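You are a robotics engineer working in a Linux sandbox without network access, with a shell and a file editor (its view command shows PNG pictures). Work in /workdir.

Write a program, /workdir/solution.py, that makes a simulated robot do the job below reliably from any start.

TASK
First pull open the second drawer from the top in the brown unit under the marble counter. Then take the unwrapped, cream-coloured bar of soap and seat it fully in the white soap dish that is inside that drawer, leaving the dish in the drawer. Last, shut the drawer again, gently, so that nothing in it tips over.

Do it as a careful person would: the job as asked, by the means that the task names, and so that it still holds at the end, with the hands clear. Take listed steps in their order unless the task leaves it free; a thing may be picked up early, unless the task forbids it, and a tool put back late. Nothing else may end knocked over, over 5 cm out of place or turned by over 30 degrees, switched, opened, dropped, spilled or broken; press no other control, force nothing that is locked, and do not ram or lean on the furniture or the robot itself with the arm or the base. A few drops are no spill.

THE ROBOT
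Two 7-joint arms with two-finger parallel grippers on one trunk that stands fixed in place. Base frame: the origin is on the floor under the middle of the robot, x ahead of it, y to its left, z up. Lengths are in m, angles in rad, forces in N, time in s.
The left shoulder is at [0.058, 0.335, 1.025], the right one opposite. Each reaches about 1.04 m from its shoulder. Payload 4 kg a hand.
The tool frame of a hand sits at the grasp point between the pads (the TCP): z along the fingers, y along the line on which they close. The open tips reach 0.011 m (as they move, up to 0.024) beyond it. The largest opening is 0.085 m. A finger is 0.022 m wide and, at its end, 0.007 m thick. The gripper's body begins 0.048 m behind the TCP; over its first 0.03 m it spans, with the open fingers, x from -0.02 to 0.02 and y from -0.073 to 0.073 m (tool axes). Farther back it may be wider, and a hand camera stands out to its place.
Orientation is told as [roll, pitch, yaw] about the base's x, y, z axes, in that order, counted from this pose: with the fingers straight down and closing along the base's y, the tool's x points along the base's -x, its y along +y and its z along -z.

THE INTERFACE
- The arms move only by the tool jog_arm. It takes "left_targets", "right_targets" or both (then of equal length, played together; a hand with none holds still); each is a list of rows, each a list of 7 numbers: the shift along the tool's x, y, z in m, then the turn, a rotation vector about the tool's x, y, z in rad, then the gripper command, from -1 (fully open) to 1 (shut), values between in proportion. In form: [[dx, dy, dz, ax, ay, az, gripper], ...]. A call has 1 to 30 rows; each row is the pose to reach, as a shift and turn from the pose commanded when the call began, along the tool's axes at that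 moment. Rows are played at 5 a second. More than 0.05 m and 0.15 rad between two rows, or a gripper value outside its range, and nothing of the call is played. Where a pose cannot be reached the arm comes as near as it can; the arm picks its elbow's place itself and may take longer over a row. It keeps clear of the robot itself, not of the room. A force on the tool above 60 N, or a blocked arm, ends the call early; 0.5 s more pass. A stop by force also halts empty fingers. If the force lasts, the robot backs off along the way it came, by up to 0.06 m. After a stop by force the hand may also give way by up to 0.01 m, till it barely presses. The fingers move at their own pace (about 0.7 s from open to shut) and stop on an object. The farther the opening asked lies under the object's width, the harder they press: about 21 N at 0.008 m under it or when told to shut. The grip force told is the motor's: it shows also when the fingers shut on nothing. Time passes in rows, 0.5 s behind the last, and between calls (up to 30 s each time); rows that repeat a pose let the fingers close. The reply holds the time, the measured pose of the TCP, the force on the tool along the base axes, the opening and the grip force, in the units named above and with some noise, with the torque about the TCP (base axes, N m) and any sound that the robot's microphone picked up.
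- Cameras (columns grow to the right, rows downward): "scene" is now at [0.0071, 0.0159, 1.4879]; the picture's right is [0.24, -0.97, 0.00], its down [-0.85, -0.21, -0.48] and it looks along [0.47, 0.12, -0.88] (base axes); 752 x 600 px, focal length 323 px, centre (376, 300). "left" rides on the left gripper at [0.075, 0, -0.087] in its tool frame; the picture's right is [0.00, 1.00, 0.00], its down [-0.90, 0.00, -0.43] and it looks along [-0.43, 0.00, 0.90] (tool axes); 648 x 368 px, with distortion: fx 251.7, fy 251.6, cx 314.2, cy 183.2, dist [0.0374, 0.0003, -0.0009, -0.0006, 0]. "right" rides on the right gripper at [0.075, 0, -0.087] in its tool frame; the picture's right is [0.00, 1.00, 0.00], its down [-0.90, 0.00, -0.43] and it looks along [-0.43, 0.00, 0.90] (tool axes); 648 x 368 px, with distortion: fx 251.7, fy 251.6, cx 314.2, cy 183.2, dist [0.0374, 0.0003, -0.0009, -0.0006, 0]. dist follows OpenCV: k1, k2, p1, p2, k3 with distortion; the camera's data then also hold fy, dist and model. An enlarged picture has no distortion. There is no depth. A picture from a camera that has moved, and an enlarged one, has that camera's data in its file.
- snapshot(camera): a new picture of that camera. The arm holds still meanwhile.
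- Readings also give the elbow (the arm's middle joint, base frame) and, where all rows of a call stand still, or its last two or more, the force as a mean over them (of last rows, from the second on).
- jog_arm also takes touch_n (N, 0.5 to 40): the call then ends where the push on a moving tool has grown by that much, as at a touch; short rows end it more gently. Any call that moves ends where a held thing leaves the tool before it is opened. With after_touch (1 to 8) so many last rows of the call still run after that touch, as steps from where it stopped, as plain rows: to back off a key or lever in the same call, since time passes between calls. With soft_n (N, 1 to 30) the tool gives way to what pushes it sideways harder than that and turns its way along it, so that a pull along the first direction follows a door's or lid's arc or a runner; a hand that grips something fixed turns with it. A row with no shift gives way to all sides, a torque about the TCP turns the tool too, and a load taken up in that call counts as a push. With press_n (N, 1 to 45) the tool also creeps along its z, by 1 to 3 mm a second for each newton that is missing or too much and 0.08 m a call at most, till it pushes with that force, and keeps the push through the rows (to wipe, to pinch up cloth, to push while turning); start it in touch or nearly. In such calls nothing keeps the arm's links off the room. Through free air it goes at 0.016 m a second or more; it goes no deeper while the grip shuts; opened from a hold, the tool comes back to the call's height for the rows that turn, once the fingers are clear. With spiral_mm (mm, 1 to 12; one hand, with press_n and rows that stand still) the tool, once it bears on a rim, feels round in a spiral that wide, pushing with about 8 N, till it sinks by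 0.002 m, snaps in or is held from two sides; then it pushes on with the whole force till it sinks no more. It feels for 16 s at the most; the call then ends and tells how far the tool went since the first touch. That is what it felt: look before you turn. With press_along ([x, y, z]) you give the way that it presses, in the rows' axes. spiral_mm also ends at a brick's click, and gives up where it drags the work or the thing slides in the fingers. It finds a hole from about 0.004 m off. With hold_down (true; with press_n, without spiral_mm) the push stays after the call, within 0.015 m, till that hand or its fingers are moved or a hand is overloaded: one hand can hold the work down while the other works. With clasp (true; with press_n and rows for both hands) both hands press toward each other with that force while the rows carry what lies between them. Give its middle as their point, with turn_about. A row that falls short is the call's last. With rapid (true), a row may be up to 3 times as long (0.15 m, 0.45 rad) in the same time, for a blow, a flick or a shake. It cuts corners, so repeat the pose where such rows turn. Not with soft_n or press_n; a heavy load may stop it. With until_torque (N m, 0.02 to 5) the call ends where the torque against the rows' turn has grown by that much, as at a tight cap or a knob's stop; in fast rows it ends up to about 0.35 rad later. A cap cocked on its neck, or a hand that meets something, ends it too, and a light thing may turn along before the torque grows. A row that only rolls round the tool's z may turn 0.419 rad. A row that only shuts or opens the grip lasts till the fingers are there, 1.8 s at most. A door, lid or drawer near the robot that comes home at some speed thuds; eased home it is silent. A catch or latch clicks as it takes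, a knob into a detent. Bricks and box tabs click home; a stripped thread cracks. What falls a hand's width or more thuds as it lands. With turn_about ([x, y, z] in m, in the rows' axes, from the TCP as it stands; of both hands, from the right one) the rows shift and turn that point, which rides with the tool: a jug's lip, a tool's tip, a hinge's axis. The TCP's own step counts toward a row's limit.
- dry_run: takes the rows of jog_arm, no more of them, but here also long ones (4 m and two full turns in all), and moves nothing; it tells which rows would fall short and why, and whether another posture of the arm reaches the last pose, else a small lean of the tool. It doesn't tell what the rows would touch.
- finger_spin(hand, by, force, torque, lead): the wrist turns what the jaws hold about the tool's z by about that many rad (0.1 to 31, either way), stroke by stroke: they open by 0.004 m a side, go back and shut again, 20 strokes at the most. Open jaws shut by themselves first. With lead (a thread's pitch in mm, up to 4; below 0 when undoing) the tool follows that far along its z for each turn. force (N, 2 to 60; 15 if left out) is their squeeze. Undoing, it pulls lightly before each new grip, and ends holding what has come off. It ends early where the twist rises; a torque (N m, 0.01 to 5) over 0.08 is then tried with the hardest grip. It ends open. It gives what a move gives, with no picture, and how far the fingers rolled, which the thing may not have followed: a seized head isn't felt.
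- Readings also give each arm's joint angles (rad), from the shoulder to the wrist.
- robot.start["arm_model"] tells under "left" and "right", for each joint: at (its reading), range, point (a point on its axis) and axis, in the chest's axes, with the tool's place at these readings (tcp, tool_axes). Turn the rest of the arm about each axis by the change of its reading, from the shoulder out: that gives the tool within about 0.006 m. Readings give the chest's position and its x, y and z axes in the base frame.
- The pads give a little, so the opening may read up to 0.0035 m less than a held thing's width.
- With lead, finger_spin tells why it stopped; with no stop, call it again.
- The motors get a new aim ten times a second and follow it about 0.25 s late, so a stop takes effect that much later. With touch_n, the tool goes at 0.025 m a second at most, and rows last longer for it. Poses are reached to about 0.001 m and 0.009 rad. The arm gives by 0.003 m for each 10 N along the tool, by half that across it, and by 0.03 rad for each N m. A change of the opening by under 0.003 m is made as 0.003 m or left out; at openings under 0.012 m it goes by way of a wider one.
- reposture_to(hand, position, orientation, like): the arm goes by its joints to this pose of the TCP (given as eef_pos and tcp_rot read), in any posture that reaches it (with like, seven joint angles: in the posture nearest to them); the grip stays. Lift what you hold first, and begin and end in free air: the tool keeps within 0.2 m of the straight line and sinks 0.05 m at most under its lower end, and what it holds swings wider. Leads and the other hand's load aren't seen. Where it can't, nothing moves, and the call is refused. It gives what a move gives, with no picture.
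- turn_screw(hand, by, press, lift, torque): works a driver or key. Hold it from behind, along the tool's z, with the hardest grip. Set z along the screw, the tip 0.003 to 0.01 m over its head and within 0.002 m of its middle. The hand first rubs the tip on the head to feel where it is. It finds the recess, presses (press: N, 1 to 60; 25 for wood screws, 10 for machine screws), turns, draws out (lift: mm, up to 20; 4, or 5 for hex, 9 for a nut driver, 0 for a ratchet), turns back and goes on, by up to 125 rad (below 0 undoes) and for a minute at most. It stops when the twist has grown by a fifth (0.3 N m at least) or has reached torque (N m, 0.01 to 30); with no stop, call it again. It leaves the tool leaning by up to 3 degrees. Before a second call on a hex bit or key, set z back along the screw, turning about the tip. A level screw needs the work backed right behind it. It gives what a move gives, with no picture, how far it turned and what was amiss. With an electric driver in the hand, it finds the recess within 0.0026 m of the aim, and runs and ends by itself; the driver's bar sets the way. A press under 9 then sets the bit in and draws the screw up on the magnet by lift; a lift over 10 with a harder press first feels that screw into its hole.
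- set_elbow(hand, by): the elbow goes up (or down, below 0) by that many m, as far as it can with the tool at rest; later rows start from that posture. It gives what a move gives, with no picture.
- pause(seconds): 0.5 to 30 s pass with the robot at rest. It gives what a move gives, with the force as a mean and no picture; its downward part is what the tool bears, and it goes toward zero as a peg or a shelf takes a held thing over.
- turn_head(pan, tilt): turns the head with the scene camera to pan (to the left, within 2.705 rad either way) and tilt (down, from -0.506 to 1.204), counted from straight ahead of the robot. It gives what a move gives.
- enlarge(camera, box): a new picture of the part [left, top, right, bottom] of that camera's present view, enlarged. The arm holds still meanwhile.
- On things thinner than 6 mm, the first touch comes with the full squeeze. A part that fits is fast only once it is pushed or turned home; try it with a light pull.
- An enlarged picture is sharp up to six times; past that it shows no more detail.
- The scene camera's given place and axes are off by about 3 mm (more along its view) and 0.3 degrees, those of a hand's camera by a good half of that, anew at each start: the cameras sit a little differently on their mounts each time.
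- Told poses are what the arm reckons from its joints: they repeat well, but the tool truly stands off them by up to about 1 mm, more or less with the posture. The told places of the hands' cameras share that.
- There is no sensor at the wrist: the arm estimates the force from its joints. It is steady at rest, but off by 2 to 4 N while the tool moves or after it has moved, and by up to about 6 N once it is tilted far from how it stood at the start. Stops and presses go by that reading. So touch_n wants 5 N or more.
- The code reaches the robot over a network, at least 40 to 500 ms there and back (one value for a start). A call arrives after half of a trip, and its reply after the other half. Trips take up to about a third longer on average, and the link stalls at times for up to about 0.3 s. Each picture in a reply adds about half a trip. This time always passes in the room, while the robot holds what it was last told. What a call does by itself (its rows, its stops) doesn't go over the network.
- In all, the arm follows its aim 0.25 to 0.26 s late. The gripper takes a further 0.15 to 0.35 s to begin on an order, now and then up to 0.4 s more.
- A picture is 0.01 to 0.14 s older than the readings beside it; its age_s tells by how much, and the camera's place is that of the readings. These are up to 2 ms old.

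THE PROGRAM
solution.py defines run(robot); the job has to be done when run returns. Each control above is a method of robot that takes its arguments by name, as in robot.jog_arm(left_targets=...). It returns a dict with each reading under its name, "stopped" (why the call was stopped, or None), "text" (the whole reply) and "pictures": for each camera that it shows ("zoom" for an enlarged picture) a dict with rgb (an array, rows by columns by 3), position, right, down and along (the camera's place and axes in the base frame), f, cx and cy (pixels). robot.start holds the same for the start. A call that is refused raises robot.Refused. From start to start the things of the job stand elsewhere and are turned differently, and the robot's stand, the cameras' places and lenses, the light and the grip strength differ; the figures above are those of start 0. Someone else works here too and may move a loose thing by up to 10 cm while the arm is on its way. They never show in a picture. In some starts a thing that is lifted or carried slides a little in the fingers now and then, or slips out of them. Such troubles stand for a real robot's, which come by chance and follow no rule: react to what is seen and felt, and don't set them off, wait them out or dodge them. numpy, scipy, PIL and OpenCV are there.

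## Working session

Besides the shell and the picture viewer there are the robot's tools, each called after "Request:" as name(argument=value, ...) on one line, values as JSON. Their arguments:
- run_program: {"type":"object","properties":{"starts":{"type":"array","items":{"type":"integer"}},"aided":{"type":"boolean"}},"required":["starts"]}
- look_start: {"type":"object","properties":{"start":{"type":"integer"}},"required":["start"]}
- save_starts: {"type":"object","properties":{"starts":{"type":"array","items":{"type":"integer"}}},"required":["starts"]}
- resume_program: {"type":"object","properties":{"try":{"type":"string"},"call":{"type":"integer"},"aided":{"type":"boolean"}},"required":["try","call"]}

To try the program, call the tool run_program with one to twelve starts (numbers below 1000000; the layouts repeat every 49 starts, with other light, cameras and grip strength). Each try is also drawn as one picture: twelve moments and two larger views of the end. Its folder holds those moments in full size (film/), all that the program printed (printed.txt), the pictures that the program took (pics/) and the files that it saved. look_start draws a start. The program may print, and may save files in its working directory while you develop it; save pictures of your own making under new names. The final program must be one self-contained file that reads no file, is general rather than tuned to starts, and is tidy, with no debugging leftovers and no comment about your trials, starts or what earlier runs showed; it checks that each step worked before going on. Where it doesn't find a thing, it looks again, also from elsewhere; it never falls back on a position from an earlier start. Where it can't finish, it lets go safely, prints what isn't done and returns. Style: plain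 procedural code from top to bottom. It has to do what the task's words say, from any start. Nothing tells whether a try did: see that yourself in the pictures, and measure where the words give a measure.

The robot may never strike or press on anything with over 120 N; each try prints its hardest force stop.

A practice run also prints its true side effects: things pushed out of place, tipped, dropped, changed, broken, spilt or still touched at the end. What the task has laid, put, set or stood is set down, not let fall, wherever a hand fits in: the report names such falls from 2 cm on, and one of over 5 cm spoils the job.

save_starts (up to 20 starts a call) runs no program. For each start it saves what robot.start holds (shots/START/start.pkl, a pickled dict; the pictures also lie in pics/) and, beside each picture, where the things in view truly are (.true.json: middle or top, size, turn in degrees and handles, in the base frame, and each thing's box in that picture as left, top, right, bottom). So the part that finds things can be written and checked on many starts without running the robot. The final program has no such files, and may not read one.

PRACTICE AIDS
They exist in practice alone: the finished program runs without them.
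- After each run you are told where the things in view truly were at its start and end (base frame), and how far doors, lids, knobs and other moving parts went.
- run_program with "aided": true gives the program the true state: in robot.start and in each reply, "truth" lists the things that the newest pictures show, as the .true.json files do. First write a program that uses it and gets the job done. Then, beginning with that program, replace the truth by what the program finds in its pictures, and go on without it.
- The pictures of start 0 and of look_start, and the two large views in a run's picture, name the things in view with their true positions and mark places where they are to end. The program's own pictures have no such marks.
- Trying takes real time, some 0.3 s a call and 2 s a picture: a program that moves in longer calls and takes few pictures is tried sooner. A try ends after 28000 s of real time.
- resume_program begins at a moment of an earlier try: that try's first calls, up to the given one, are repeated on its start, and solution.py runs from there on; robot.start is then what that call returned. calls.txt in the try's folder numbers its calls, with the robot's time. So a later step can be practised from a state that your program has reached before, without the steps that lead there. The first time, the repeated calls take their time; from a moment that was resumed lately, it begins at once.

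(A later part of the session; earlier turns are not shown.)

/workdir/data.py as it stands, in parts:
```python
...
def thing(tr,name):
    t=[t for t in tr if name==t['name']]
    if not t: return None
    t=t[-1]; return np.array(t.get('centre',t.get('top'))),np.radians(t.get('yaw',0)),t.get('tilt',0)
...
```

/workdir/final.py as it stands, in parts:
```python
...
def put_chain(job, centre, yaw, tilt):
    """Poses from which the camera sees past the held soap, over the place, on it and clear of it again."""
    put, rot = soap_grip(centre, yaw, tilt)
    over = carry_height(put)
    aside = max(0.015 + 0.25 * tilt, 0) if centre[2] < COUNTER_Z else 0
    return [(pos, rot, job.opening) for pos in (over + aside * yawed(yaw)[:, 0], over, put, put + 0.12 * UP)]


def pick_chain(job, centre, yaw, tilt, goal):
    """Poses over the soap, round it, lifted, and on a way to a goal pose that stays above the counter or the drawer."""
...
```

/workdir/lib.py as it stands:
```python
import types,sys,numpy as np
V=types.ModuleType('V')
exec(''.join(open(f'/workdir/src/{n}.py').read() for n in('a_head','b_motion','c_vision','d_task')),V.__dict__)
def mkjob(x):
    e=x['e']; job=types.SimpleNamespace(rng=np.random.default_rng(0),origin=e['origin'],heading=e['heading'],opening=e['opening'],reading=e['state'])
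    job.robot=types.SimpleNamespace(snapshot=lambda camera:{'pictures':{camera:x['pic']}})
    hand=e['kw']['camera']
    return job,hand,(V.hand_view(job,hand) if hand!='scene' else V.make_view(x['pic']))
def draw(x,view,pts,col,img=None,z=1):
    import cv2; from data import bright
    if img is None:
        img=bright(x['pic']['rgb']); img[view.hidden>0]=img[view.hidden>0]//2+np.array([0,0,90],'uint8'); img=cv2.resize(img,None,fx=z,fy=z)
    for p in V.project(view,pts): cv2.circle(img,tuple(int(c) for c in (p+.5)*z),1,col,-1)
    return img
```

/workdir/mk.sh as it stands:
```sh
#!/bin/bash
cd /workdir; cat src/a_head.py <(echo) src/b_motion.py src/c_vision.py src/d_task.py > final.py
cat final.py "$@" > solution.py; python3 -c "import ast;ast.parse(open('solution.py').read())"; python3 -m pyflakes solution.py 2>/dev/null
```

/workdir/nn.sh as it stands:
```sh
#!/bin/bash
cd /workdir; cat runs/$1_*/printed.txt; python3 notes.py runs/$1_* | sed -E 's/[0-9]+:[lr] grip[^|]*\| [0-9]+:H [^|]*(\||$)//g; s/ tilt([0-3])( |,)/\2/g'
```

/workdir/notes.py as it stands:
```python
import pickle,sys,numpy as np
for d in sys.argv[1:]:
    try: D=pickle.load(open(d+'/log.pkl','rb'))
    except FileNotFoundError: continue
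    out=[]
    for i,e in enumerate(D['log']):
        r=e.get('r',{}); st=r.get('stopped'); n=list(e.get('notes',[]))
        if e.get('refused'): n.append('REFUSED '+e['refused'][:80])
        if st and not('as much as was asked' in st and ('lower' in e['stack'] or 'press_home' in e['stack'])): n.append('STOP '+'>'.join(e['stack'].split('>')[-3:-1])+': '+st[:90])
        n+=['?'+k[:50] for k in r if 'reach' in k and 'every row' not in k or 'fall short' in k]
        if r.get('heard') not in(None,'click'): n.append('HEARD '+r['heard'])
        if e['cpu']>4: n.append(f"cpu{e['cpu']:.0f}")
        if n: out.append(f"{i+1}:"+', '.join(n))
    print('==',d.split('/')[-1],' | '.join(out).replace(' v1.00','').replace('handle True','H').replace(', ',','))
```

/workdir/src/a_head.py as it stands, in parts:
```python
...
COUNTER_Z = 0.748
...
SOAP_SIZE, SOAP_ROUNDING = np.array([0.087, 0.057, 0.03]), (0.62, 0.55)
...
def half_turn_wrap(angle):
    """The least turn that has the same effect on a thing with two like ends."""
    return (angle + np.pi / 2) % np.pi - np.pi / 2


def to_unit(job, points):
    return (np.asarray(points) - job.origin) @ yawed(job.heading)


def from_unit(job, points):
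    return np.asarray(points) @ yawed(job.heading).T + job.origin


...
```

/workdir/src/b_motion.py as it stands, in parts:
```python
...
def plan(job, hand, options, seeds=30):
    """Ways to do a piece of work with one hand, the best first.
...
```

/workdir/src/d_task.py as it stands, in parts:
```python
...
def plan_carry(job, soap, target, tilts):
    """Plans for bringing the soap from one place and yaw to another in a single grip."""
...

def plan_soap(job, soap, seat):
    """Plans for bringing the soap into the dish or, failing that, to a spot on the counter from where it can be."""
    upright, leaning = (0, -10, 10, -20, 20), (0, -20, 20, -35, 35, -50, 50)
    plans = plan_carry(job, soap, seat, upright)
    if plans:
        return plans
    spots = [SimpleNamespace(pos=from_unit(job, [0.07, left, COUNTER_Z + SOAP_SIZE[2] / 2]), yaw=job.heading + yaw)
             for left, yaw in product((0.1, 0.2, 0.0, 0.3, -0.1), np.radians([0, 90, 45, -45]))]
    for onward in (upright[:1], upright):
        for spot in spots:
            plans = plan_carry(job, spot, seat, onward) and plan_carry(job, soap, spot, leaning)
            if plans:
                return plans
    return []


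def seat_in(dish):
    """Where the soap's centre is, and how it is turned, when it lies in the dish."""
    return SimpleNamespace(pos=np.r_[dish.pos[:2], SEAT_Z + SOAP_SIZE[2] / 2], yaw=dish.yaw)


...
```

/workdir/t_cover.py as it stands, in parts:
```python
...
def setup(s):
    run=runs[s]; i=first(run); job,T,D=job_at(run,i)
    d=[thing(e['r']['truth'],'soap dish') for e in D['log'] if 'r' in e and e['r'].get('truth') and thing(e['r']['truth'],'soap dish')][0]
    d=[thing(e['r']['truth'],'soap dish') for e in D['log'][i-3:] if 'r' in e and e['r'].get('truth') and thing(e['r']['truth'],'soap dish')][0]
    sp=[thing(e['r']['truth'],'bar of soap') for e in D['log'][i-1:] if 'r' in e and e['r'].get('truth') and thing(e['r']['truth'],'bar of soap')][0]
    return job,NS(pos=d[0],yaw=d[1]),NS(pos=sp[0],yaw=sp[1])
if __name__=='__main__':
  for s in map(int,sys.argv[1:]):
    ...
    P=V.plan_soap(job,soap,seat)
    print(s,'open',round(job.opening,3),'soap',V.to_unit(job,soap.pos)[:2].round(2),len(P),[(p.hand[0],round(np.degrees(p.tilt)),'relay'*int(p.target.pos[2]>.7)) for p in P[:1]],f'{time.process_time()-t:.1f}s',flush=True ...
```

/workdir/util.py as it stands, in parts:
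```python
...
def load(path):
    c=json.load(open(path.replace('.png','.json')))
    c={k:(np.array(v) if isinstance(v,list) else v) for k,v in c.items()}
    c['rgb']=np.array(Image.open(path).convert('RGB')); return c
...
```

```bash
cd /workdir; python3 - <<'E'
p='src/d_task.py'; s=open(p).read()
old=s[s.index("def plan_soap("):s.index("def seat_in(")]
new='''def plan_relay(job, soap, seat, tilts):
    """Plans for moving the soap to a spot near the counter's edge from where it can well be brought into the dish."""
    for inward, left, yaw in product((0.07, 0.045), (0.1, 0.2, 0.0, 0.3, -0.1), np.radians([0, 90, 30, -30, 60, -60])):
        spot, beyond = (SimpleNamespace(pos=from_unit(job, [at, left, COUNTER_Z + SOAP_SIZE[2] / 2]),
                                        yaw=job.heading + yaw) for at in (inward, inward + 0.006))
        plans = plan_carry(job, beyond, seat, tilts) and plan_carry(job, soap, spot, (0, -20, 20, -35, 35, -50, 50))
        if plans:
            return plans
    return []


def plan_soap(job, soap, seat):
    """Plans for bringing the soap into the dish, or a stage nearer to it, with the hand leaning as little as may be."""
    upright, slanted = (0, -10, 10, -20, 20), (-25, 25, -30, 30, -35, 35)
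    return (plan_carry(job, soap, seat, upright) or plan_relay(job, soap, seat, [0])
            or plan_relay(job, soap, seat, upright) or plan_carry(job, soap, seat, slanted)
            or plan_relay(job, soap, seat, slanted))


'''
s=s.replace(old,new); open(p,'w').write(s)
E
cat > t_cover2.py <<'E'
from t_cover import *
import os
if not os.path.exists('/tmp/setups.pkl'): pickle.dump([setup(s) for s in range(36)],open('/tmp/setups.pkl','wb'))
S=pickle.load(open('/tmp/setups.pkl','rb'))
def rel(job,t,o=0): return V.to_unit(job,t.pos)+[o,0,0], t.yaw-job.heading
def put(job,r,o=0): return NS(pos=V.from_unit(job,r[0]-[o,0,0]),yaw=r[1]+job.heading)
def solve(job,soap,seat):
    out=[]
    for k in range(3):
        P=V.plan_soap(job,soap,seat)
        if not P: return out+['NONE']
        p=P[0]; out.append(f'{p.hand[0]}{np.degrees(p.tilt):.0f}')
        if p.target.pos[2]<.7: return out
        soap=NS(pos=p.target.pos+np.r_[rng.normal(0,.002,2),0],yaw=p.target.yaw+rng.normal(0,.02))
    return out+['LOOP']
rng=np.random.default_rng(int(sys.argv[1]))
if __name__=='__main__':
  for n in range(int(sys.argv[2])):
    a,b,c=rng.integers(0,36,3)
    if n==0: a=b=c=27
    job=S[a][0]; dish=put(job,rel(S[b][0],S[b][1],S[b][0].opening),job.opening); soap=put(job,rel(S[c][0],S[c][2]))
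    if n and rng.random()<.4: soap.pos[:2]+=rng.uniform(-.07,.07,2); soap.yaw+=rng.uniform(-.5,.5)
    if V.to_unit(job,soap.pos)[0]<0.03: continue
    t=time.process_time(); r=solve(job,soap,V.seat_in(dish))
    print(a,b,c,'robot',V.to_unit(job,np.zeros(3))[:2].round(2),round(np.degrees(job.heading)),'soap',V.to_unit(job,soap.pos)[:2].round(2),r,f'{time.process_time()-t:.1f}s',flush=True)
E
python3 -c "
import sys; sys.argv=['',0,0]
import t_cover2"
(timeout 400 python3 t_cover2.py 1 150 > /tmp/c1.txt 2>&1 & timeout 400 python3 t_cover2.py 2 150 > /tmp/c2.txt 2>&1; wait); head -1 /tmp/c1.txt; cat /tmp/c1.txt /tmp/c2.txt | wc -l;  cat /tmp/c1.txt /tmp/c2.txt | grep -E "NONE|LOOP|Error|[lr]-?(25|30|35)'\]"; cat /tmp/c1.txt /tmp/c2.txt | grep -c "', '"
```

```text
27 27 27 robot [-0.6   0.43] 45 soap [0.09 0.01] ['l-20', 'r25'] 2.4s
236
27 27 27 robot [-0.6   0.43] 45 soap [0.09 0.01] ['l-20', 'r25'] 2.4s
9 2 10 robot [-0.7   0.34] 45 soap [ 0.17 -0.02] ['NONE'] 51.5s
33 16 23 robot [-0.55  0.54] 45 soap [ 0.17 -0.06] ['NONE'] 14.6s
9 1 5 robot [-0.7   0.34] 45 soap [ 0.17 -0.01] ['NONE'] 0.2s
22 31 31 robot [-0.6   0.43] 45 soap [ 0.05 -0.03] ['NONE'] 18.2s
27 27 4 robot [-0.6   0.43] 45 soap [0.06 0.28] ['l0', 'r25'] 3.1s
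17 24 28 robot [-0.75  0.19] 0 soap [0.18 0.24] ['NONE'] 10.9s
27 30 22 robot [-0.6   0.43] 45 soap [ 0.09 -0.04] ['l-20', 'r25'] 2.6s
4 22 2 robot [-0.65  0.18] 0 soap [ 0.19 -0.06] ['NONE'] 55.3s
4 19 22 robot [-0.65  0.18] 0 soap [ 0.15 -0.04] ['NONE'] 53.2s
3 0 10 robot [-0.6   0.35] 46 soap [ 0.14 -0.08] ['NONE'] 76.6s
29 30 4 robot [-0.6   0.48] 45 soap [0.06 0.26] ['l0', 'r25'] 3.1s
33 4 22 robot [-0.55  0.54] 45 soap [ 0.09 -0.13] ['NONE'] 23.4s
33 9 22 robot [-0.55  0.54] 45 soap [ 0.11 -0.08] ['NONE'] 36.4s
27 27 27 robot [-0.6   0.43] 45 soap [0.09 0.01] ['l-20', 'r25'] 2.4s
17 22 12 robot [-0.75  0.19] 0 soap [0.25 0.27] ['NONE'] 14.5s
27 10 9 robot [-0.6   0.43] 45 soap [0.28 0.16] ['l-35', 'r25'] 2.4s
9 16 10 robot [-0.7   0.34] 45 soap [ 0.17 -0.02] ['NONE'] 48.7s
22 13 15 robot [-0.6   0.43] 45 soap [0.05 0.35] ['l0', 'r25'] 2.2s
19 19 1 robot [-0.6   0.43] 45 soap [ 0.11 -0.1 ] ['NONE'] 26.1s
3 19 1 robot [-0.6   0.35] 46 soap [ 0.09 -0.17] ['NONE'] 53.4s
27 31 29 robot [-0.6   0.43] 45 soap [0.05 0.09] ['NONE'] 19.6s
15 30 9 robot [-0.65  0.19] 0 soap [0.19 0.15] ['NONE'] 39.8s
27 13 29 robot [-0.6   0.43] 45 soap [0.05 0.13] ['l0', 'r25'] 2.8s
24 5 11 robot [-0.7   0.22] 0 soap [0.27 0.13] ['NONE'] 35.3s
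23 28 10 robot [-0.55  0.38] 45 soap [ 0.17 -0.02] ['NONE'] 50.2s
24 3 2 robot [-0.7   0.22] 0 soap [0.15 0.  ] ['NONE'] 32.4s
54
```

```bash
cd /workdir; cat > t_cover3.py <<'E'
import sys; sys.argv=['',0,0]
from t_cover2 import *
import re
for l in open('/tmp/c1.txt').readlines()+open('/tmp/c2.txt').readlines():
    if 'NONE' not in l: continue
    a,b,c=map(int,l.split()[:3]); sp=np.array(re.findall(r'soap \[(.*?)\]',l)[0].split(),float)
    job=S[a][0]; dish=put(job,rel(S[b][0],S[b][1],S[b][0].opening),job.opening); soap=put(job,rel(S[c][0],S[c][2]))
    soap.pos=V.from_unit(job,[*sp,0.763]); seat=V.seat_in(dish)
    o=[]
    for hand in V.HANDS:
        sh=job.arms[hand].points[1]
        def st(ch): return max(np.linalg.norm(p-0.309*r[:,2]-sh) for p,r,_ in ch)
        d=min((st(V.put_chain(job,seat.pos,seat.yaw+f,np.radians(t))),t) for f in(0,np.pi) for t in(0,-10,10,-20,20,-25,25))
        s=min((st(V.pick_chain(job,soap.pos,soap.yaw+f,np.radians(t),(soap.pos,np.eye(3)))[:3]),t) for f in(0,np.pi) for t in(0,-20,20,-35,35,-50,50))
        ok=[t for t in (0,-10,10,-20,20,-25,25,-30,30,-35,35) if V.plan(job,hand,[NS(chain=V.put_chain(job,seat.pos,seat.yaw+f,np.radians(t)),cost=0) for f in(0,np.pi)],10)]
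        o.append(f'{hand[0]}: dish {d[0]:.2f} {sorted(set(np.abs(ok).tolist()))} soap {s[0]:.2f}@{s[1]}')
    print(a,b,c,V.to_unit(job,np.zeros(3))[:2].round(2),'dish',V.to_unit(job,dish.pos)[:2].round(2),round(np.degrees(V.half_turn_wrap(dish.yaw-job.heading))),'soap',sp,round(np.degrees(V.half_turn_wrap(soap.yaw-job.heading))),' | '.join(o))
print()
for s in range(36):
    job,dish,soap=S[s]; print(s,V.to_unit(job,np.zeros(3))[:2].round(2),round(np.degrees(job.heading)),'dish',V.to_unit(job,dish.pos)[:2].round(2),round(np.degrees(V.half_turn_wrap(dish.yaw-job.heading))),'soap',V.to_unit(job,soap.pos)[:2].round(2),round(np.degrees(V.half_turn_wrap(soap.yaw-job.heading))))
E
python3 t_cover3.py
```

```text
9 2 10 [-0.7   0.34] dish [-0.2  -0.03] -25 soap [ 0.17 -0.02] 49 r: dish 0.59 [0, 10, 20, 25] soap 0.94@50 | l: dish 0.54 [0, 10, 20, 25] soap 0.82@0
33 16 23 [-0.55  0.54] dish [-0.19 -0.09] 68 soap [ 0.17 -0.06] -7 r: dish 0.67 [0, 10, 20, 25, 30, 35] soap 0.74@-50 | l: dish 0.74 [30, 35] soap 0.79@-50
9 1 5 [-0.7   0.34] dish [-0.21 -0.18] 23 soap [ 0.17 -0.01] 2 r: dish 0.65 [10] soap 0.82@50 | l: dish 0.75 [] soap 0.65@-50
22 31 31 [-0.6   0.43] dish [-0.21 -0.17] -44 soap [ 0.05 -0.03] -25 r: dish 0.57 [0, 10, 20] soap 0.63@-50 | l: dish 0.72 [] soap 0.57@-50
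17 24 28 [-0.75  0.19] dish [-0.14  0.01] 26 soap [0.18 0.24] 66 r: dish 0.47 [0, 10, 20, 25] soap 0.79@-50 | l: dish 0.74 [] soap 0.92@-20
4 22 2 [-0.65  0.18] dish [-0.13  0.  ] 81 soap [ 0.19 -0.06] -73 r: dish 0.47 [0, 10, 20, 25, 30] soap 0.78@-35 | l: dish 0.64 [0, 10, 20, 25, 30, 35] soap 0.79@-50
4 19 22 [-0.65  0.18] dish [-0.2  -0.14] 68 soap [ 0.15 -0.04] 74 r: dish 0.40 [0, 10, 20, 25, 30, 35] soap 0.68@-50 | l: dish 0.72 [20, 25, 30, 35] soap 0.88@50
3 0 10 [-0.6   0.35] dish [-0.14  0.05] 23 soap [ 0.14 -0.08] 49 r: dish 0.56 [0, 10, 20, 25, 30, 35] soap 0.84@50 | l: dish 0.53 [0, 10, 20, 25, 30, 35] soap 0.75@35
33 4 22 [-0.55  0.54] dish [-0.12 -0.03] 81 soap [ 0.09 -0.13] 74 r: dish 0.69 [0, 10, 20, 25, 30, 35] soap 0.92@-35 | l: dish 0.68 [20, 25, 30, 35] soap 0.77@50
33 9 22 [-0.55  0.54] dish [-0.15  0.05] -75 soap [ 0.11 -0.08] 74 r: dish 0.60 [0, 10, 20, 25, 30, 35] soap 0.93@20 | l: dish 0.59 [0, 10, 20, 25, 30, 35] soap 0.74@50
17 22 12 [-0.75  0.19] dish [-0.13  0.  ] 81 soap [0.25 0.27] 50 r: dish 0.56 [0, 10, 20, 25] soap 0.82@50 | l: dish 0.72 [20, 25, 30, 35] soap 0.90@50
9 16 10 [-0.7   0.34] dish [-0.19 -0.09] 68 soap [ 0.17 -0.02] 49 r: dish 0.72 [0, 10, 20] soap 0.94@50 | l: dish 0.60 [0, 10, 20, 25, 30, 35] soap 0.82@0
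19 19 1 [-0.6   0.43] dish [-0.2  -0.14] 68 soap [ 0.11 -0.1 ] 60 r: dish 0.69 [0, 10, 20, 25, 30] soap 0.91@-50 | l: dish 0.69 [20, 25, 30, 35] soap 0.76@-50
3 19 1 [-0.6   0.35] dish [-0.2  -0.14] 68 soap [ 0.09 -0.17] 60 r: dish 0.65 [0, 10, 20, 25, 30] soap 0.89@35 | l: dish 0.60 [0, 10, 20, 25, 30, 35] soap 0.72@50
27 31 29 [-0.6   0.43] dish [-0.22 -0.17] -44 soap [0.05 0.09] 43 r: dish 0.57 [0, 10, 20] soap 0.71@-50 | l: dish 0.73 [] soap 0.66@-20
15 30 9 [-0.65  0.19] dish [-0.19 -0.12] 3 soap [0.19 0.15] -81 r: dish 0.33 [0, 10, 20, 25] soap 0.83@-35 | l: dish 0.73 [25] soap 0.76@-50
24 5 11 [-0.7   0.22] dish [-0.21 -0.09] -33 soap [0.27 0.13] -72 r: dish 0.37 [0, 10, 20] soap 0.95@-20 | l: dish 0.68 [20, 25] soap 0.86@-50
23 28 10 [-0.55  0.38] dish [-0.21 -0.13] 1 soap [ 0.17 -0.02] 49 r: dish 0.50 [0, 10, 20, 25] soap 0.82@50 | l: dish 0.72 [0, 10, 20] soap 0.73@35
24 3 2 [-0.7   0.22] dish [-0.14 -0.02] -8 soap [0.15 0.  ] -73 r: dish 0.42 [0, 10, 20] soap 0.80@-20 | l: dish 0.70 [20, 25, 30, 35] soap 0.79@50

0 [-0.51  0.43] 45 dish [-0.14  0.05] 23 soap [0.08 0.11] 39
1 [-0.5   0.33] 45 dish [-0.21 -0.18] 23 soap [ 0.11 -0.1 ] 60
2 [-0.49  0.55] 46 dish [-0.2  -0.03] -25 soap [ 0.19 -0.06] -73
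3 [-0.6   0.35] 46 dish [-0.14 -0.02] -8 soap [0.24 0.16] 5
4 [-0.65  0.18] 0 dish [-0.12 -0.03] 81 soap [0.06 0.26] 36
5 [-0.51  0.33] 45 dish [-0.21 -0.09] -33 soap [ 0.17 -0.01] 2
6 [-0.5   0.23] 45 dish [-0.2  -0.19] -83 soap [ 0.05 -0.07] 10
7 [-0.65  0.18] 0 dish [-0.16  0.01] 57 soap [0.15 0.37] 7
8 [-0.65  0.28] 45 dish [-0.13 -0.04] 2 soap [0.26 0.27] 12
9 [-0.7   0.34] 45 dish [-0.15  0.05] -75 soap [0.19 0.15] -81
10 [-0.5   0.23] 45 dish [-0.2  -0.17] -16 soap [ 0.17 -0.02] 49
11 [-0.5   0.54] 45 dish [-0.22  0.02] 57 soap [0.23 0.09] -72
12 [-0.5   0.53] 45 dish [-0.18  0.02] -8 soap [0.25 0.27] 50
13 [-0.5   0.43] 45 dish [-0.21 -0.15] -11 soap [0.05 0.19] 65
14 [-0.65  0.19] 0 dish [-0.13 -0.02] -69 soap [0.11 0.37] -25
15 [-0.65  0.19] 0 dish [-0.16  0.  ] 15 soap [0.11 0.32] -87
16 [-0.5   0.33] 45 dish [-0.19 -0.09] 68 soap [ 0.17 -0.01] 9
17 [-0.75  0.19] 0 dish [-0.15  0.03] -5 soap [0.1  0.21] -7
18 [-0.5   0.33] 45 dish [-0.19 -0.13] 61 soap [0.17 0.04] 45
19 [-0.6   0.43] 45 dish [-0.2  -0.14] 68 soap [ 0.08 -0.01] -44
20 [-0.6   0.34] 45 dish [-0.2 -0.2] -56 soap [ 0.07 -0.03] -66
21 [-0.6   0.44] 46 dish [-0.17 -0.01] 64 soap [0.17 0.16] -43
22 [-0.6   0.43] 45 dish [-0.13  0.  ] 81 soap [ 0.11 -0.08] 74
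23 [-0.55  0.38] 45 dish [-0.17 -0.02] -38 soap [ 0.17 -0.06] -7
24 [-0.7   0.22] 0 dish [-0.14  0.01] 26 soap [0.12 0.06] -1
25 [-0.66  0.47] 0 dish [-0.21  0.04] 68 soap [0.13 0.18] -39
26 [-0.5   0.43] 45 dish [-0.15  0.04] -89 soap [ 0.21 -0.07] 1
27 [-0.6   0.43] 45 dish [-0.19 -0.14] -4 soap [0.09 0.01] 90
28 [-0.55  0.29] 45 dish [-0.21 -0.13] 1 soap [0.18 0.24] 66
29 [-0.6   0.48] 45 dish [-0.14  0.03] 27 soap [0.05 0.09] 43
30 [-0.5   0.33] 45 dish [-0.19 -0.12] 3 soap [0.12 0.18] -24
31 [-0.55  0.29] 45 dish [-0.21 -0.17] -44 soap [ 0.05 -0.03] -25
32 [-0.55  0.38] 45 dish [-0.2  -0.17] -80 soap [0.12 0.26] 3
33 [-0.55  0.54] 45 dish [-0.2  -0.04] 48 soap [0.16 0.23] -25
34 [-0.55  0.49] 45 dish [-0.14  0.02] -9 soap [0.08 0.22] 51
35 [-0.6   0.33] 45 dish [-0.14  0.07] -1 soap [0.09 0.31] 10
```

```bash
cd /workdir; cat > t_moves.py <<'E'
import sys; sys.argv=['',0,0]
from t_cover2 import *
def best(job,soap):
    return min((max(np.linalg.norm(p-0.309*r[:,2]-job.arms[h].points[1]) for p,r,_ in V.pick_chain(job,soap.pos,soap.yaw+f,np.radians(t),(soap.pos,np.eye(3)))[:3]),h[0]) for h in V.HANDS for f in(0,np.pi) for t in(0,-20,20,-35,35,-50,50))
for s in range(36):
    job,dish,soap=S[s]
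    D=pickle.load(open(runs[s]+'/log.pkl','rb'))
    sp=[thing(e['r']['truth'],'bar of soap') for e in D['log'] if 'r' in e and e['r'].get('truth') and thing(e['r']['truth'],'bar of soap') and e['tag']=='find_soap']
    sp=[x for x in sp if x[0][2]>.7]
    mv=[x for x in sp if np.linalg.norm(x[0]-sp[0][0])>.03]
    d=min(np.linalg.norm((soap.pos-job.arms[h].points[1])[:2]) for h in V.HANDS)
    print(s,V.to_unit(job,soap.pos)[:2].round(2),f'dist {d:.2f} %.2f%s'%best(job,soap), ('-> '+str((V.to_unit(job,mv[0][0])-V.to_unit(job,sp[0][0]))[:2].round(2))+f' {np.degrees(V.half_turn_wrap(mv[0][1]-sp[0][1])):.0f}d'+' %.2f%s'%best(job,NS(pos=mv[0][0],yaw=mv[0][1]))) if mv else '')
E
python3 t_moves.py
```

```text
0 [0.08 0.11] dist 0.60 0.61l 
1 [ 0.11 -0.1 ] dist 0.71 0.62l 
2 [ 0.19 -0.06] dist 0.89 0.65l -> [-0.12  0.16] 72d 0.55r
3 [0.24 0.16] dist 0.67 0.51l -> [-0.   -0.08] 5d 0.58l
4 [0.06 0.26] dist 0.70 0.52r -> [ 0.05 -0.01] -3d 0.56r
5 [ 0.17 -0.01] dist 0.67 0.57l -> [0.02 0.09] 26d 0.59l
6 [ 0.05 -0.07] dist 0.57 0.51r 
7 [0.15 0.37] dist 0.75 0.53l 
8 [0.26 0.27] dist 0.66 0.47l 
9 [0.19 0.15] dist 0.71 0.59l 
10 [ 0.17 -0.02] dist 0.59 0.61l -> [-0.08  0.01] -18d 0.55l
11 [0.23 0.09] dist 0.79 0.56l -> [0.07 0.03] 5d 0.58l
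12 [0.25 0.27] dist 0.66 0.67l 
13 [0.05 0.19] dist 0.51 0.43l 
14 [0.11 0.37] dist 0.72 0.49l 
15 [0.11 0.32] dist 0.73 0.70l 
16 [ 0.17 -0.01] dist 0.66 0.59l 
17 [0.1  0.21] dist 0.85 0.62l -> [-0.03 -0.11] 8d 0.58r
18 [0.17 0.04] dist 0.63 0.64l 
19 [ 0.08 -0.01] dist 0.75 0.52l 
20 [ 0.07 -0.03] dist 0.68 0.45l 
21 [0.17 0.16] dist 0.68 0.44l 
22 [ 0.11 -0.08] dist 0.82 0.69l -> [-0.02 -0.05] -1d 0.71l
23 [ 0.17 -0.06] dist 0.77 0.63l 
24 [0.12 0.06] dist 0.77 0.54r 
25 [0.13 0.18] dist 0.73 0.58r 
26 [ 0.21 -0.07] dist 0.82 0.70r -> [-0.15  0.17] 1d 0.52r
27 [0.09 0.01] dist 0.74 0.55l 
28 [0.18 0.24] dist 0.50 0.53l 
29 [0.05 0.09] dist 0.69 0.69l 
30 [0.12 0.18] dist 0.48 0.27l 
31 [ 0.05 -0.03] dist 0.61 0.42l -> [ 0.04 -0.07] -9d 0.48l
32 [0.12 0.26] dist 0.50 0.36l 
33 [0.16 0.23] dist 0.66 0.46l 
34 [0.08 0.22] dist 0.58 0.58l 
35 [0.09 0.31] dist 0.46 0.31l -> [ 0.01 -0.07] -2d 0.37l
```

```bash
cd /workdir; python3 - <<'E'
p='src/d_task.py'; s=open(p).read()
s=s.replace('''    for inward, left, yaw in product((0.07, 0.045)''','''    leaning = (0, -20, 20, -35, 35, -50, 50, -62, 62)
    for inward, left, yaw in product((0.07, 0.045)''').replace("plan_carry(job, soap, spot, (0, -20, 20, -35, 35, -50, 50))","plan_carry(job, soap, spot, leaning)")
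open(p,'w').write(s)
E
cat t_like.py; cat t_show.py; ./nn.sh 019 | cut -c1-900 | head -40
```

```text
# collect candidates of the soap search with the truth, for tuning the likeness
from lib import *; from data import *
import os
out=pickle.load(open('cands.pkl','rb')) if os.path.exists('cands.pkl') else {}
def full_view(x):
    job,hand,view=mkjob(x)
    if hand=='scene':
        job.arms={h:V.arm_model(x['start'],h) for h in V.HANDS}; job.gap={h:job.reading[h+'_finger_gap'] for h in V.HANDS}
        ring=V.turn(np.outer(np.linspace(0,2*np.pi,16),view.axes[:,2]))@view.axes[:,0]
        for h in V.HANDS:
            (c,),r=V.arm_balls(job,h,V.joints(job,h)[None])
            for a,p,b in zip(c,[job.arms[h].points[1],*c],r): V.hide(view,np.vstack([a+b*ring,p+b*ring]))
    return job,hand,view
if __name__=='__main__':
  for pat in sys.argv[1:]:
   n26=0
   for tag in('counter','soap','find_soap','pick_up','seated','see_seated'):
    for x in items(tag,pat):
        key=(x['run'],x['i'])
        if key in out: continue
        if '014_start26' in x['run'] and x['i']>50 and x['i'] not in(97,): continue
        job,hand,view=full_view(x)
        if hand!='scene' and job.reading[hand+'_finger_gap']<0.06: continue
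        d=thing(x['truth'],'bar of soap')
        if 'seated' in tag:
            if d is None: continue
            area,h=V.area_round(job,d[0],0.05),V.SEAT_Z+0.015
        elif hand=='scene':
            c=V.project(view,V.from_unit(job,[0.2,0.15,0.748])); c2=V.project(view,V.from_unit(job,[np.mean(V.drawer_area(job)[:2]),0,0.54]))
            mid=np.array(view.hidden.shape[::-1])/2
            area,h=((0.0,0.42,-0.26,0.55),V.COUNTER_Z+0.015) if np.linalg.norm(c-mid)<np.linalg.norm(c2-mid) else (V.drawer_area(job),V.SEAT_Z+0.015)
        else:
            p,R=V.tool_pose(job,hand); q=p+0.1*R[:,2]
            area,h=V.area_round(job,q,0.09),(V.COUNTER_Z if V.to_unit(job,q)[0]>0 else V.SEAT_Z)+0.015
        fs=V.search(job,view,V.soap_shape,V.judge_soap,area,h,12)
        for f in fs:
            f.err=np.linalg.norm(f.pos-d[0]) if d else 9
            f.yerr=abs(V.half_turn_wrap(f.yaw-d[1])) if d else 9
        out[key]=dict(fs=fs,tag=tag,hand=hand,name=x['run'][5:8]+'s'+x['name'],inview=d is not None and abs(d[0][2]-h)<0.03,h=h)
  pickle.dump(out,open('cands.pkl','wb')); print(len(out))
from t_like import *
ims=[];labs=[]
for a in sys.argv[2:]:
    s,i=a.split(':'); run=f'runs/{sys.argv[1]}_start{s}'; D=pickle.load(open(run+'/log.pkl','rb')); e=D['log'][int(i)-1]
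    x=dict(e=e,pic=list(e['r']['pictures'].values())[0],start=D['start']); job,hand,view=full_view(x)
    img=bright(x['pic']['rgb']); 
    cs,_=cv2.findContours(view.hidden,cv2.RETR_LIST,cv2.CHAIN_APPROX_NONE); cv2.drawContours(img,cs,-1,(0,0,255),1)
    ims.append(img); labs.append(a)
sheet(ims,3,640,'pics/t_show.jpg',labs)
Stopped: the soap was not found. Not done: seat the soap in the dish, shut the drawer.
Stopped: the soap could not be seated in the dish. Not done: seat the soap in the dish, shut the drawer.
Stopped: the soap could not be seated in the dish. Not done: seat the soap in the dish, shut the drawer.
Stopped: the soap could not be seated in the dish. Not done: seat the soap in the dish, shut the drawer.
Stopped: the soap could not be seated in the dish. Not done: seat the soap in the dish, shut the drawer.
== 019_start24    39:dish none (in view) | 41:dish s0.62 v0.90 e[1,1] -1d | 42:soap none (in view) | 44:soap s0.76 e[4,2] -2d L0.58 | 51:r tilt-10 | 52:soap s0.81 e[-3,0] -0d L0.35 | 54:soap s0.73 e[0,0] 2d L0.28 | 57:load [0,0,9] true [0,-1,10] | 61:load [1,0,9] true [-1,0,10],FAULT drop:0:0 | 63:HEARD thud | 64:dish s0.61 e[-2,0] 0d | 69:dish none (in view) | 71:dish s0.52 e[0,1] 1d | 72:soap none (in view) | 73:soap none (in view) | 75:soap none (in view) | 76:soap none (in view) | 78:soap none (in view) | 79:soap none (in view),NO BEGIN of 0,NO BEGIN of 0 | 81:r look | 82:soap none (in view) | 86:l look | 87:soap s0.89 e[-4,-3] 0d L0.25 | 91:r | 92:dish s0.59 v0.99 e[-1,0] 1d,soap none (in view),seated False | 93:soap none (in view) | 95:dish none (in view) | 98:dish s0.54 e[0,1] 1d | 99:soap none (in view) | 100:soap none (in view) | 103:soap none (in view) | 104:soap none (in view)
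== 019_start25   27:dish s0.70 e[3,0] 0d | 28:soap s0.87 e[-3,-4] 1d L0.62 | 32:r tilt-10 | 33:soap s0.70 e[2,0] -1d L0.42 | 35:soap s0.66 e[2,0] -1d L0.35 | 38:load [-1,0,9] true [-2,0,10] | 42:load [1,0,9] true [-1,0,10],FAULT drop:0.02:0.07 | 44:HEARD thud | 45:dish s0.61 e[0,2] -1d | 50:dish s0.64 e[3,-1] 0d | 51:soap none (in view) | 52:soap none (in view) | 54:soap none (in view) | 56:soap none (in view) | 58:soap none (in view) | 59:soap s0.62 e[72,99] 58d L0.19 | 62:r tilt-10 | 63:dish s0.54 e[0,1] -0d,soap s0.75 e[85,-89] -31d L0.14,seated False | 64:soap s0.75 e[85,-89] -31d L0.14 | 66:dish s0.63 v0.89 e[4,-1] 2d | 67:soap none (in view) | 68:soap s0.68 v0.83 e[76,96] 57d L0.21 | 70:r | 71:dish s0.55 e[1,0] 1d,soap none (in view),seated False | 72:soap s0.51 e[72,99] 56d L0.14 | 74:soap none (in view) | 76:dish s0.65 v0.84 e[4,-2] 0d | 77:soap none (in view) | 78:soap none (in 
== 019_start27  17:dish s0.66 e[-2,2] -0d | 18:soap s0.84 e[0,2] 2d L0.43,NO BEGIN of 0 | 19:dish s0.67 e[-2,2] -0d | 20:soap s0.84 e[0,2] 2d L0.43,NO BEGIN of 0 | 21:dish s0.66 e[-2,2] -0d | 22:soap s0.84 e[0,2] 2d L0.43,NO BEGIN of 0 | 23:dish s0.66 e[-2,2] -0d | 24:soap s0.84 e[0,2] 2d L0.43,NO BEGIN of 0 | 25:dish s0.66 e[-2,2] -0d | 26:soap s0.84 e[0,2] 2d L0.43,NO BEGIN of 0 | 27:dish s0.67 e[-2,2] -0d | 28:soap s0.84 e[0,2] 2d L0.43,NO BEGIN of 0 | 29:dish s0.67 e[-2,2] -0d | 30:soap s0.84 e[0,2] 2d L0.43,NO BEGIN of 0 | 31:dish s0.67 e[-2,2] -0d | 32:soap s0.84 e[0,2] 2d L0.43,NO BEGIN of 0 | 33:dish s0.67 e[-2,2] -0d | 34:soap s0.84 e[0,2] 2d L0.43,NO BEGIN of 0 | 35:dish s0.67 e[-2,2] -0d | 36:soap s0.84 e[1,2] 2d L0.42,NO BEGIN of 0
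== 019_start28   30:dish none (in view) | 34:dish s0.62 e[3,6] -1d | 35:soap none (in view) | 38:soap s0.90 v0.77 e[-7,0] -0d L0.40 | 43:l | 44:soap s0.81 e[0,0] -0d L0.33 | 46:soap s0.76 e[0,0] -0d L0.30 | 49:load [1,0,8] true [0,0,9] | 53:load [2,0,8] true [0,0,9],dish s0.74 v0.72 e[-2,-1] 1d | 56:load [1,0,8] true [0,0,9],FAULT lowdrop:0.0:0.035 | 59:hover s0.71 v0.42 e[0,0] -0d | 60:lower 29.1 | 65:dish s0.62 e[-3,-6] -1d | 66:soap none (in view) | 67:soap s0.80 e[-2,-6] 3d L0.38 | 70:l | 71:dish s0.52 e[6,1] 0d,soap s0.79 e[-2,2] -3d L0.33,seated False | 72:soap s0.78 e[1,-2] -5d L0.31 | 74:soap s0.68 e[0,4] -5d L0.21 | 77:load [-1,0,8] true [4,0,3] tilt16 | 81:load [1,0,8] true [3,0,4] tilt16,dish s0.68 v0.72 e[2,1] -1d | 84:load [2,0,8] true [3,0,3] tilt16,hover s0.71 v0.42 e[0,1] -1d | 86:lower -2.0 | 90:dish s0.61 e[6,1] -0d,soap s0.81 e[3,-1] 1d L0.29,seated True |  
== 019_start29  16:dish s0.73 e[-1,-3] -0d | 17:soap s0.92 e[-2,-2] -1d L0.31 | 19:l | 20:soap s0.84 e[-3,-1] -1d L0.34 | 22:soap s0.80 e[-2,-1] -1d L0.30 | 25:load [0,0,8] true [-1,0,8] tilt5 | 29:load [1,0,8] true [-2,1,10] tilt5,dish s0.73 v0.70 e[-1,-2] -0d | 32:load [0,0,8] true [-2,0,10] tilt6,FAULT lowdrop:0:0 | 35:hover s0.74 v0.43 e[0,-2] -0d | 36:lower 29.3 | 41:dish s0.71 e[-1,-5] 0d | 42:soap none (in view) | 43:soap s0.77 e[-2,-3] -5d L0.39 | 46:l | 47:dish s0.81 e[2,-1] -0d,soap s0.84 e[1,1] -2d L0.30,seated False | 48:soap s0.84 e[1,1] -2d L0.29 | 50:soap s0.82 e[1,-1] -0d L0.24 | 53:load [1,0,8] true [-2,-2,9] | 57:load [3,0,8] true [-1,-3,11],dish none (in view) | 60:load [2,0,8] true [-1,-2,11],hover s0.43 v0.36 e[-7,-4] 1d | 63:load [3,0,8] true [-1,-2,11],dish none (in view) | 66:load [2,0,8] true [-1,-2,11],hover s0.52 v0.37 e[-7,-2] -3d | 68:lower 1.7 | 72:dish s0.8
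== 019_start30   31:dish none (in view) | 34:dish s0.64 e[3,-6] 0d | 35:soap none (in view) | 38:soap s0.90 e[-1,1] -3d L0.56 | 43:l | 44:soap s0.85 e[-1,1] 0d L0.43 | 46:soap s0.79 e[-1,2] -1d L0.32 | 49:load [1,0,8] true [0,0,8] | 53:load [-1,0,8] true [0,0,8],FAULT drop:0.0:0.09 | 55:HEARD thud | 56:dish s0.72 v0.69 e[0,-2] -0d | 61:dish s0.68 e[1,-7] 0d | 62:soap none (in view) | 63:soap s0.85 e[-2,-1] -0d L0.23,NO BEGIN of 0 | 64:dish s0.68 e[1,-7] 1d,cpu30 | 65:soap none (in view) | 66:soap s0.77 e[-3,0] -8d L0.20,NO BEGIN of 0 | 67:dish s0.68 e[1,-7] 0d,cpu29 | 68:soap none (in view) | 69:soap s0.86 e[-2,-1] -1d L0.23,NO BEGIN of 0 | 70:dish s0.69 e[1,-7] 0d,cpu29 | 71:soap none (in view) | 72:soap s0.85 e[-2,-1] 1d L0.23,NO BEGIN of 0 | 73:dish s0.68 e[1,-7] 1d,cpu28 | 74:soap none (in view) | 75:soap s0.85 e[-2,-1] -0d L0.22,NO BEGIN of 0 | 76:dish s0.70 e[1,-7] 1d,cpu28 | 77:so
== 019_start31   30:dish none (in view) | 32:dish s0.57 e[2,-4] 2d,FAULT dish:0.03:0.08:0.4 | 33:soap none (in view) | 35:soap s0.89 e[4,-2] 1d L0.67 | 39:l | 40:soap s0.76 e[2,-2] 2d L0.23 | 42:soap none (in view) | 44:dish s0.60 e[2,-3] 0d | 45:soap none (in view) | 46:soap none (in view) | 48:soap s0.86 e[4,-5] -1d L0.38 | 50:l | 51:soap s0.82 e[1,-2] 2d L0.33 | 53:soap s0.77 e[2,-2] 2d L0.26 | 56:load [-1,0,8] true [2,0,9] tilt9 | 60:load [-1,0,8] true [1,1,9] tilt9,dish s0.69 v0.72 e[0,-2] 0d | 63:load [-4,0,8] true [2,0,10] tilt9,hover s0.71 v0.44 e[2,-3] -2d | 65:lower -0.7 | 69:dish s0.65 e[1,-1] 2d,soap s0.82 e[3,-3] 1d L0.26,seated True |  
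== 019_start32  18:dish s0.57 e[-1,0] -1d | 19:soap s0.89 e[-1,2] 0d L0.35 | 21:l tilt10 | 22:soap s0.86 e[1,1] 1d L0.35 | 24:soap s0.83 e[1,0] -2d L0.37 | 27:load [0,0,9] true [1,-1,10] | 29:FAULT back | 35:lower -0.8 | 39:dish s0.61 e[-1,0] 0d | 40:soap s0.85 e[-1,2] -2d L0.31 | 42:l tilt10 | 43:soap s0.85 e[2,1] 1d L0.37 | 45:soap s0.83 e[2,1] 2d L0.39 | 48:load [2,0,9] true [2,0,10] | 52:load [1,0,9] true [2,1,10],dish s0.58 v0.67 e[1,-3] -1d | 55:load [2,0,9] true [3,-1,10],hover s0.66 v0.33 e[1,-3] -1d | 57:lower 5.5 | 61:dish s0.63 e[0,-2] -0d,soap s0.82 e[1,0] 1d L0.21,seated True | 
== 019_start33 4:FAULT unit:2 |  23:dish s0.65 e[0,-5] 1d | 26:soap s0.88 e[-3,-1] -0d L0.65,NO BEGIN of 0 | 27:dish s0.74 e[2,-2] 1d | 28:soap s0.88 e[-3,-1] -0d L0.66,NO BEGIN of 0 | 29:dish s0.75 e[2,-2] 1d | 30:soap s0.88 e[-4,-1] -0d L0.64,NO BEGIN of 0 | 31:dish s0.74 e[2,-2] 1d | 32:soap s0.88 e[-3,-1] -0d L0.66,NO BEGIN of 0 | 33:dish s0.74 e[2,-2] 1d | 34:soap s0.87 e[-3,-1] -0d L0.65,NO BEGIN of 0 | 35:dish s0.74 e[2,-2] 1d | 36:soap s0.88 e[-3,-1] -0d L0.66,NO BEGIN of 0 | 37:dish s0.75 e[2,-2] 1d | 38:soap s0.88 e[-3,-1] -0d L0.66,NO BEGIN of 0 | 39:dish s0.75 e[2,-2] 1d | 40:soap s0.88 e[-3,-1] 0d L0.65,NO BEGIN of 0 | 41:dish s0.74 e[2,-2] 1d | 42:soap s0.88 e[-3,-1] 0d L0.65,NO BEGIN of 0 | 43:dish s0.74 e[2,-2] 1d | 44:soap s0.88 e[-3,-1] -0d L0.66,NO BEGIN of 0
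== 019_start34  16:dish s0.77 e[-2,3] -0d | 17:soap s0.88 e[0,-3] 0d L0.74 | 19:l | 20:soap s0.85 e[0,1] -2d L0.59 | 22:soap s0.87 e[0,1] 1d L0.61 | 25:load [1,0,8] true [0,0,9] | 29:load [2,0,8] true [1,0,9],dish s0.82 v0.69 e[-1,-1] 0d | 32:load [2,0,8] true [0,1,8],hover s0.82 v0.42 e[-1,0] -0d | 34:lower 0.5 | 38:dish s0.76 e[1,-1] 0d,soap s0.81 e[0,1] 1d L0.32,seated True | 
== 019_start35  17:dish s0.73 e[1,-11] 1d | 18:soap s0.89 e[2,-9] -1d L0.51 | 20:l | 21:soap s0.84 e[-1,2] 0d L0.40 | 23:soap s0.76 v0.88 e[1,1] -0d L0.29 | 25:dish s0.74 e[1,-11] 1d | 26:soap s0.90 e[2,-10] -1d L0.43 | 28:l | 29:soap s0.86 e[-1,1] 0d L0.40 | 31:soap s0.79 e[-1,1] -1d L0.32 | 34:load [1,0,8] true [1,0,9] | 38:load [3,0,8] true [1,0,11] tilt6,dish s0.77 v0.66 e[1,0] 2d | 41:load [3,0,8] true [1,0,12] tilt6,FAULT lowdrop:-0.03:0.02 | 44:hover s0.83 v0.41 e[1,1] 3d | 45:lower 33.0 | 50:dish s0.76 e[0,-11] -1d | 51:soap none (in view) | 52:soap s0.76 e[-4,-11] 15d L0.31 | 55:l | 56:dish s0.62 e[1,1] 1d,soap s0.70 e[-6,-2] -1d L0.34,seated False | 57:soap s0.73 e[-1,-2] 4d L0.35 | 59:soap s0.58 e[-1,-5] -9d L0.22 | 61:dish s0.74 v0.69 e[1,-11] -1d | 62:soap none (in view) | 63:soap none (in view) | 65:soap none (in view) | 66:soap s0.76 e[-2,-12] 14d L0.33 | 69:l | 70:dish s0
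```

```bash
cd /workdir; python3 t_show.py 019 24:73 24:87 24:92 25:52 25:59 25:63 30:63 35:52 35:56 29:47 28:71 29:60
```

```text
(no output)
```

View /workdir/pics/t_show.jpg

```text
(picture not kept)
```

```bash
cd /workdir; cat t_like5.py | head -50; time python3 t_like.py 'runs/019_start2[4589]' 'runs/019_start3[05]'
```

```text
from t_like import *
import time
out=pickle.load(open('cands.pkl','rb')); R={}; t0=time.time()
for k,c in out.items():
    key=c['hand'][0].replace('l','h').replace('r','h')+('D' if c['h']<.7 else 'C'); r=R.setdefault(key,([],[],[]))
    D=pickle.load(open(k[0]+'/log.pkl','rb')); e=D['log'][k[1]-1]; x=dict(e=e,pic=list(e['r']['pictures'].values())[0],start=D['start'])
    job,hand,view=full_view(x); l=[(V.soap_likeness(view,f),f) for f in c['fs']]
    g=[v for v,f in l if f.err<0.016 and f.yerr<0.25]; b=[v for v,f in l if f.err>0.025]
    if g: r[0].append((max(g),c['name']))
    elif c['inview']: r[2].append(c['name'])
    r[1].append((max(b),c['name']))
for k,(g,b,m) in R.items():
    g.sort(); b.sort(reverse=True)
    print(k,len(g),'true',[f'{v:.2f} {n}' for v,n in g[:5]],'med %.2f'%np.median([v for v,n in g] or [0]),'false',[f'{v:.2f} {n}' for v,n in b[:5]],'miss',m)
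287
real	3m15.869s
user	3m15.394s
sys	0m0.673s
```

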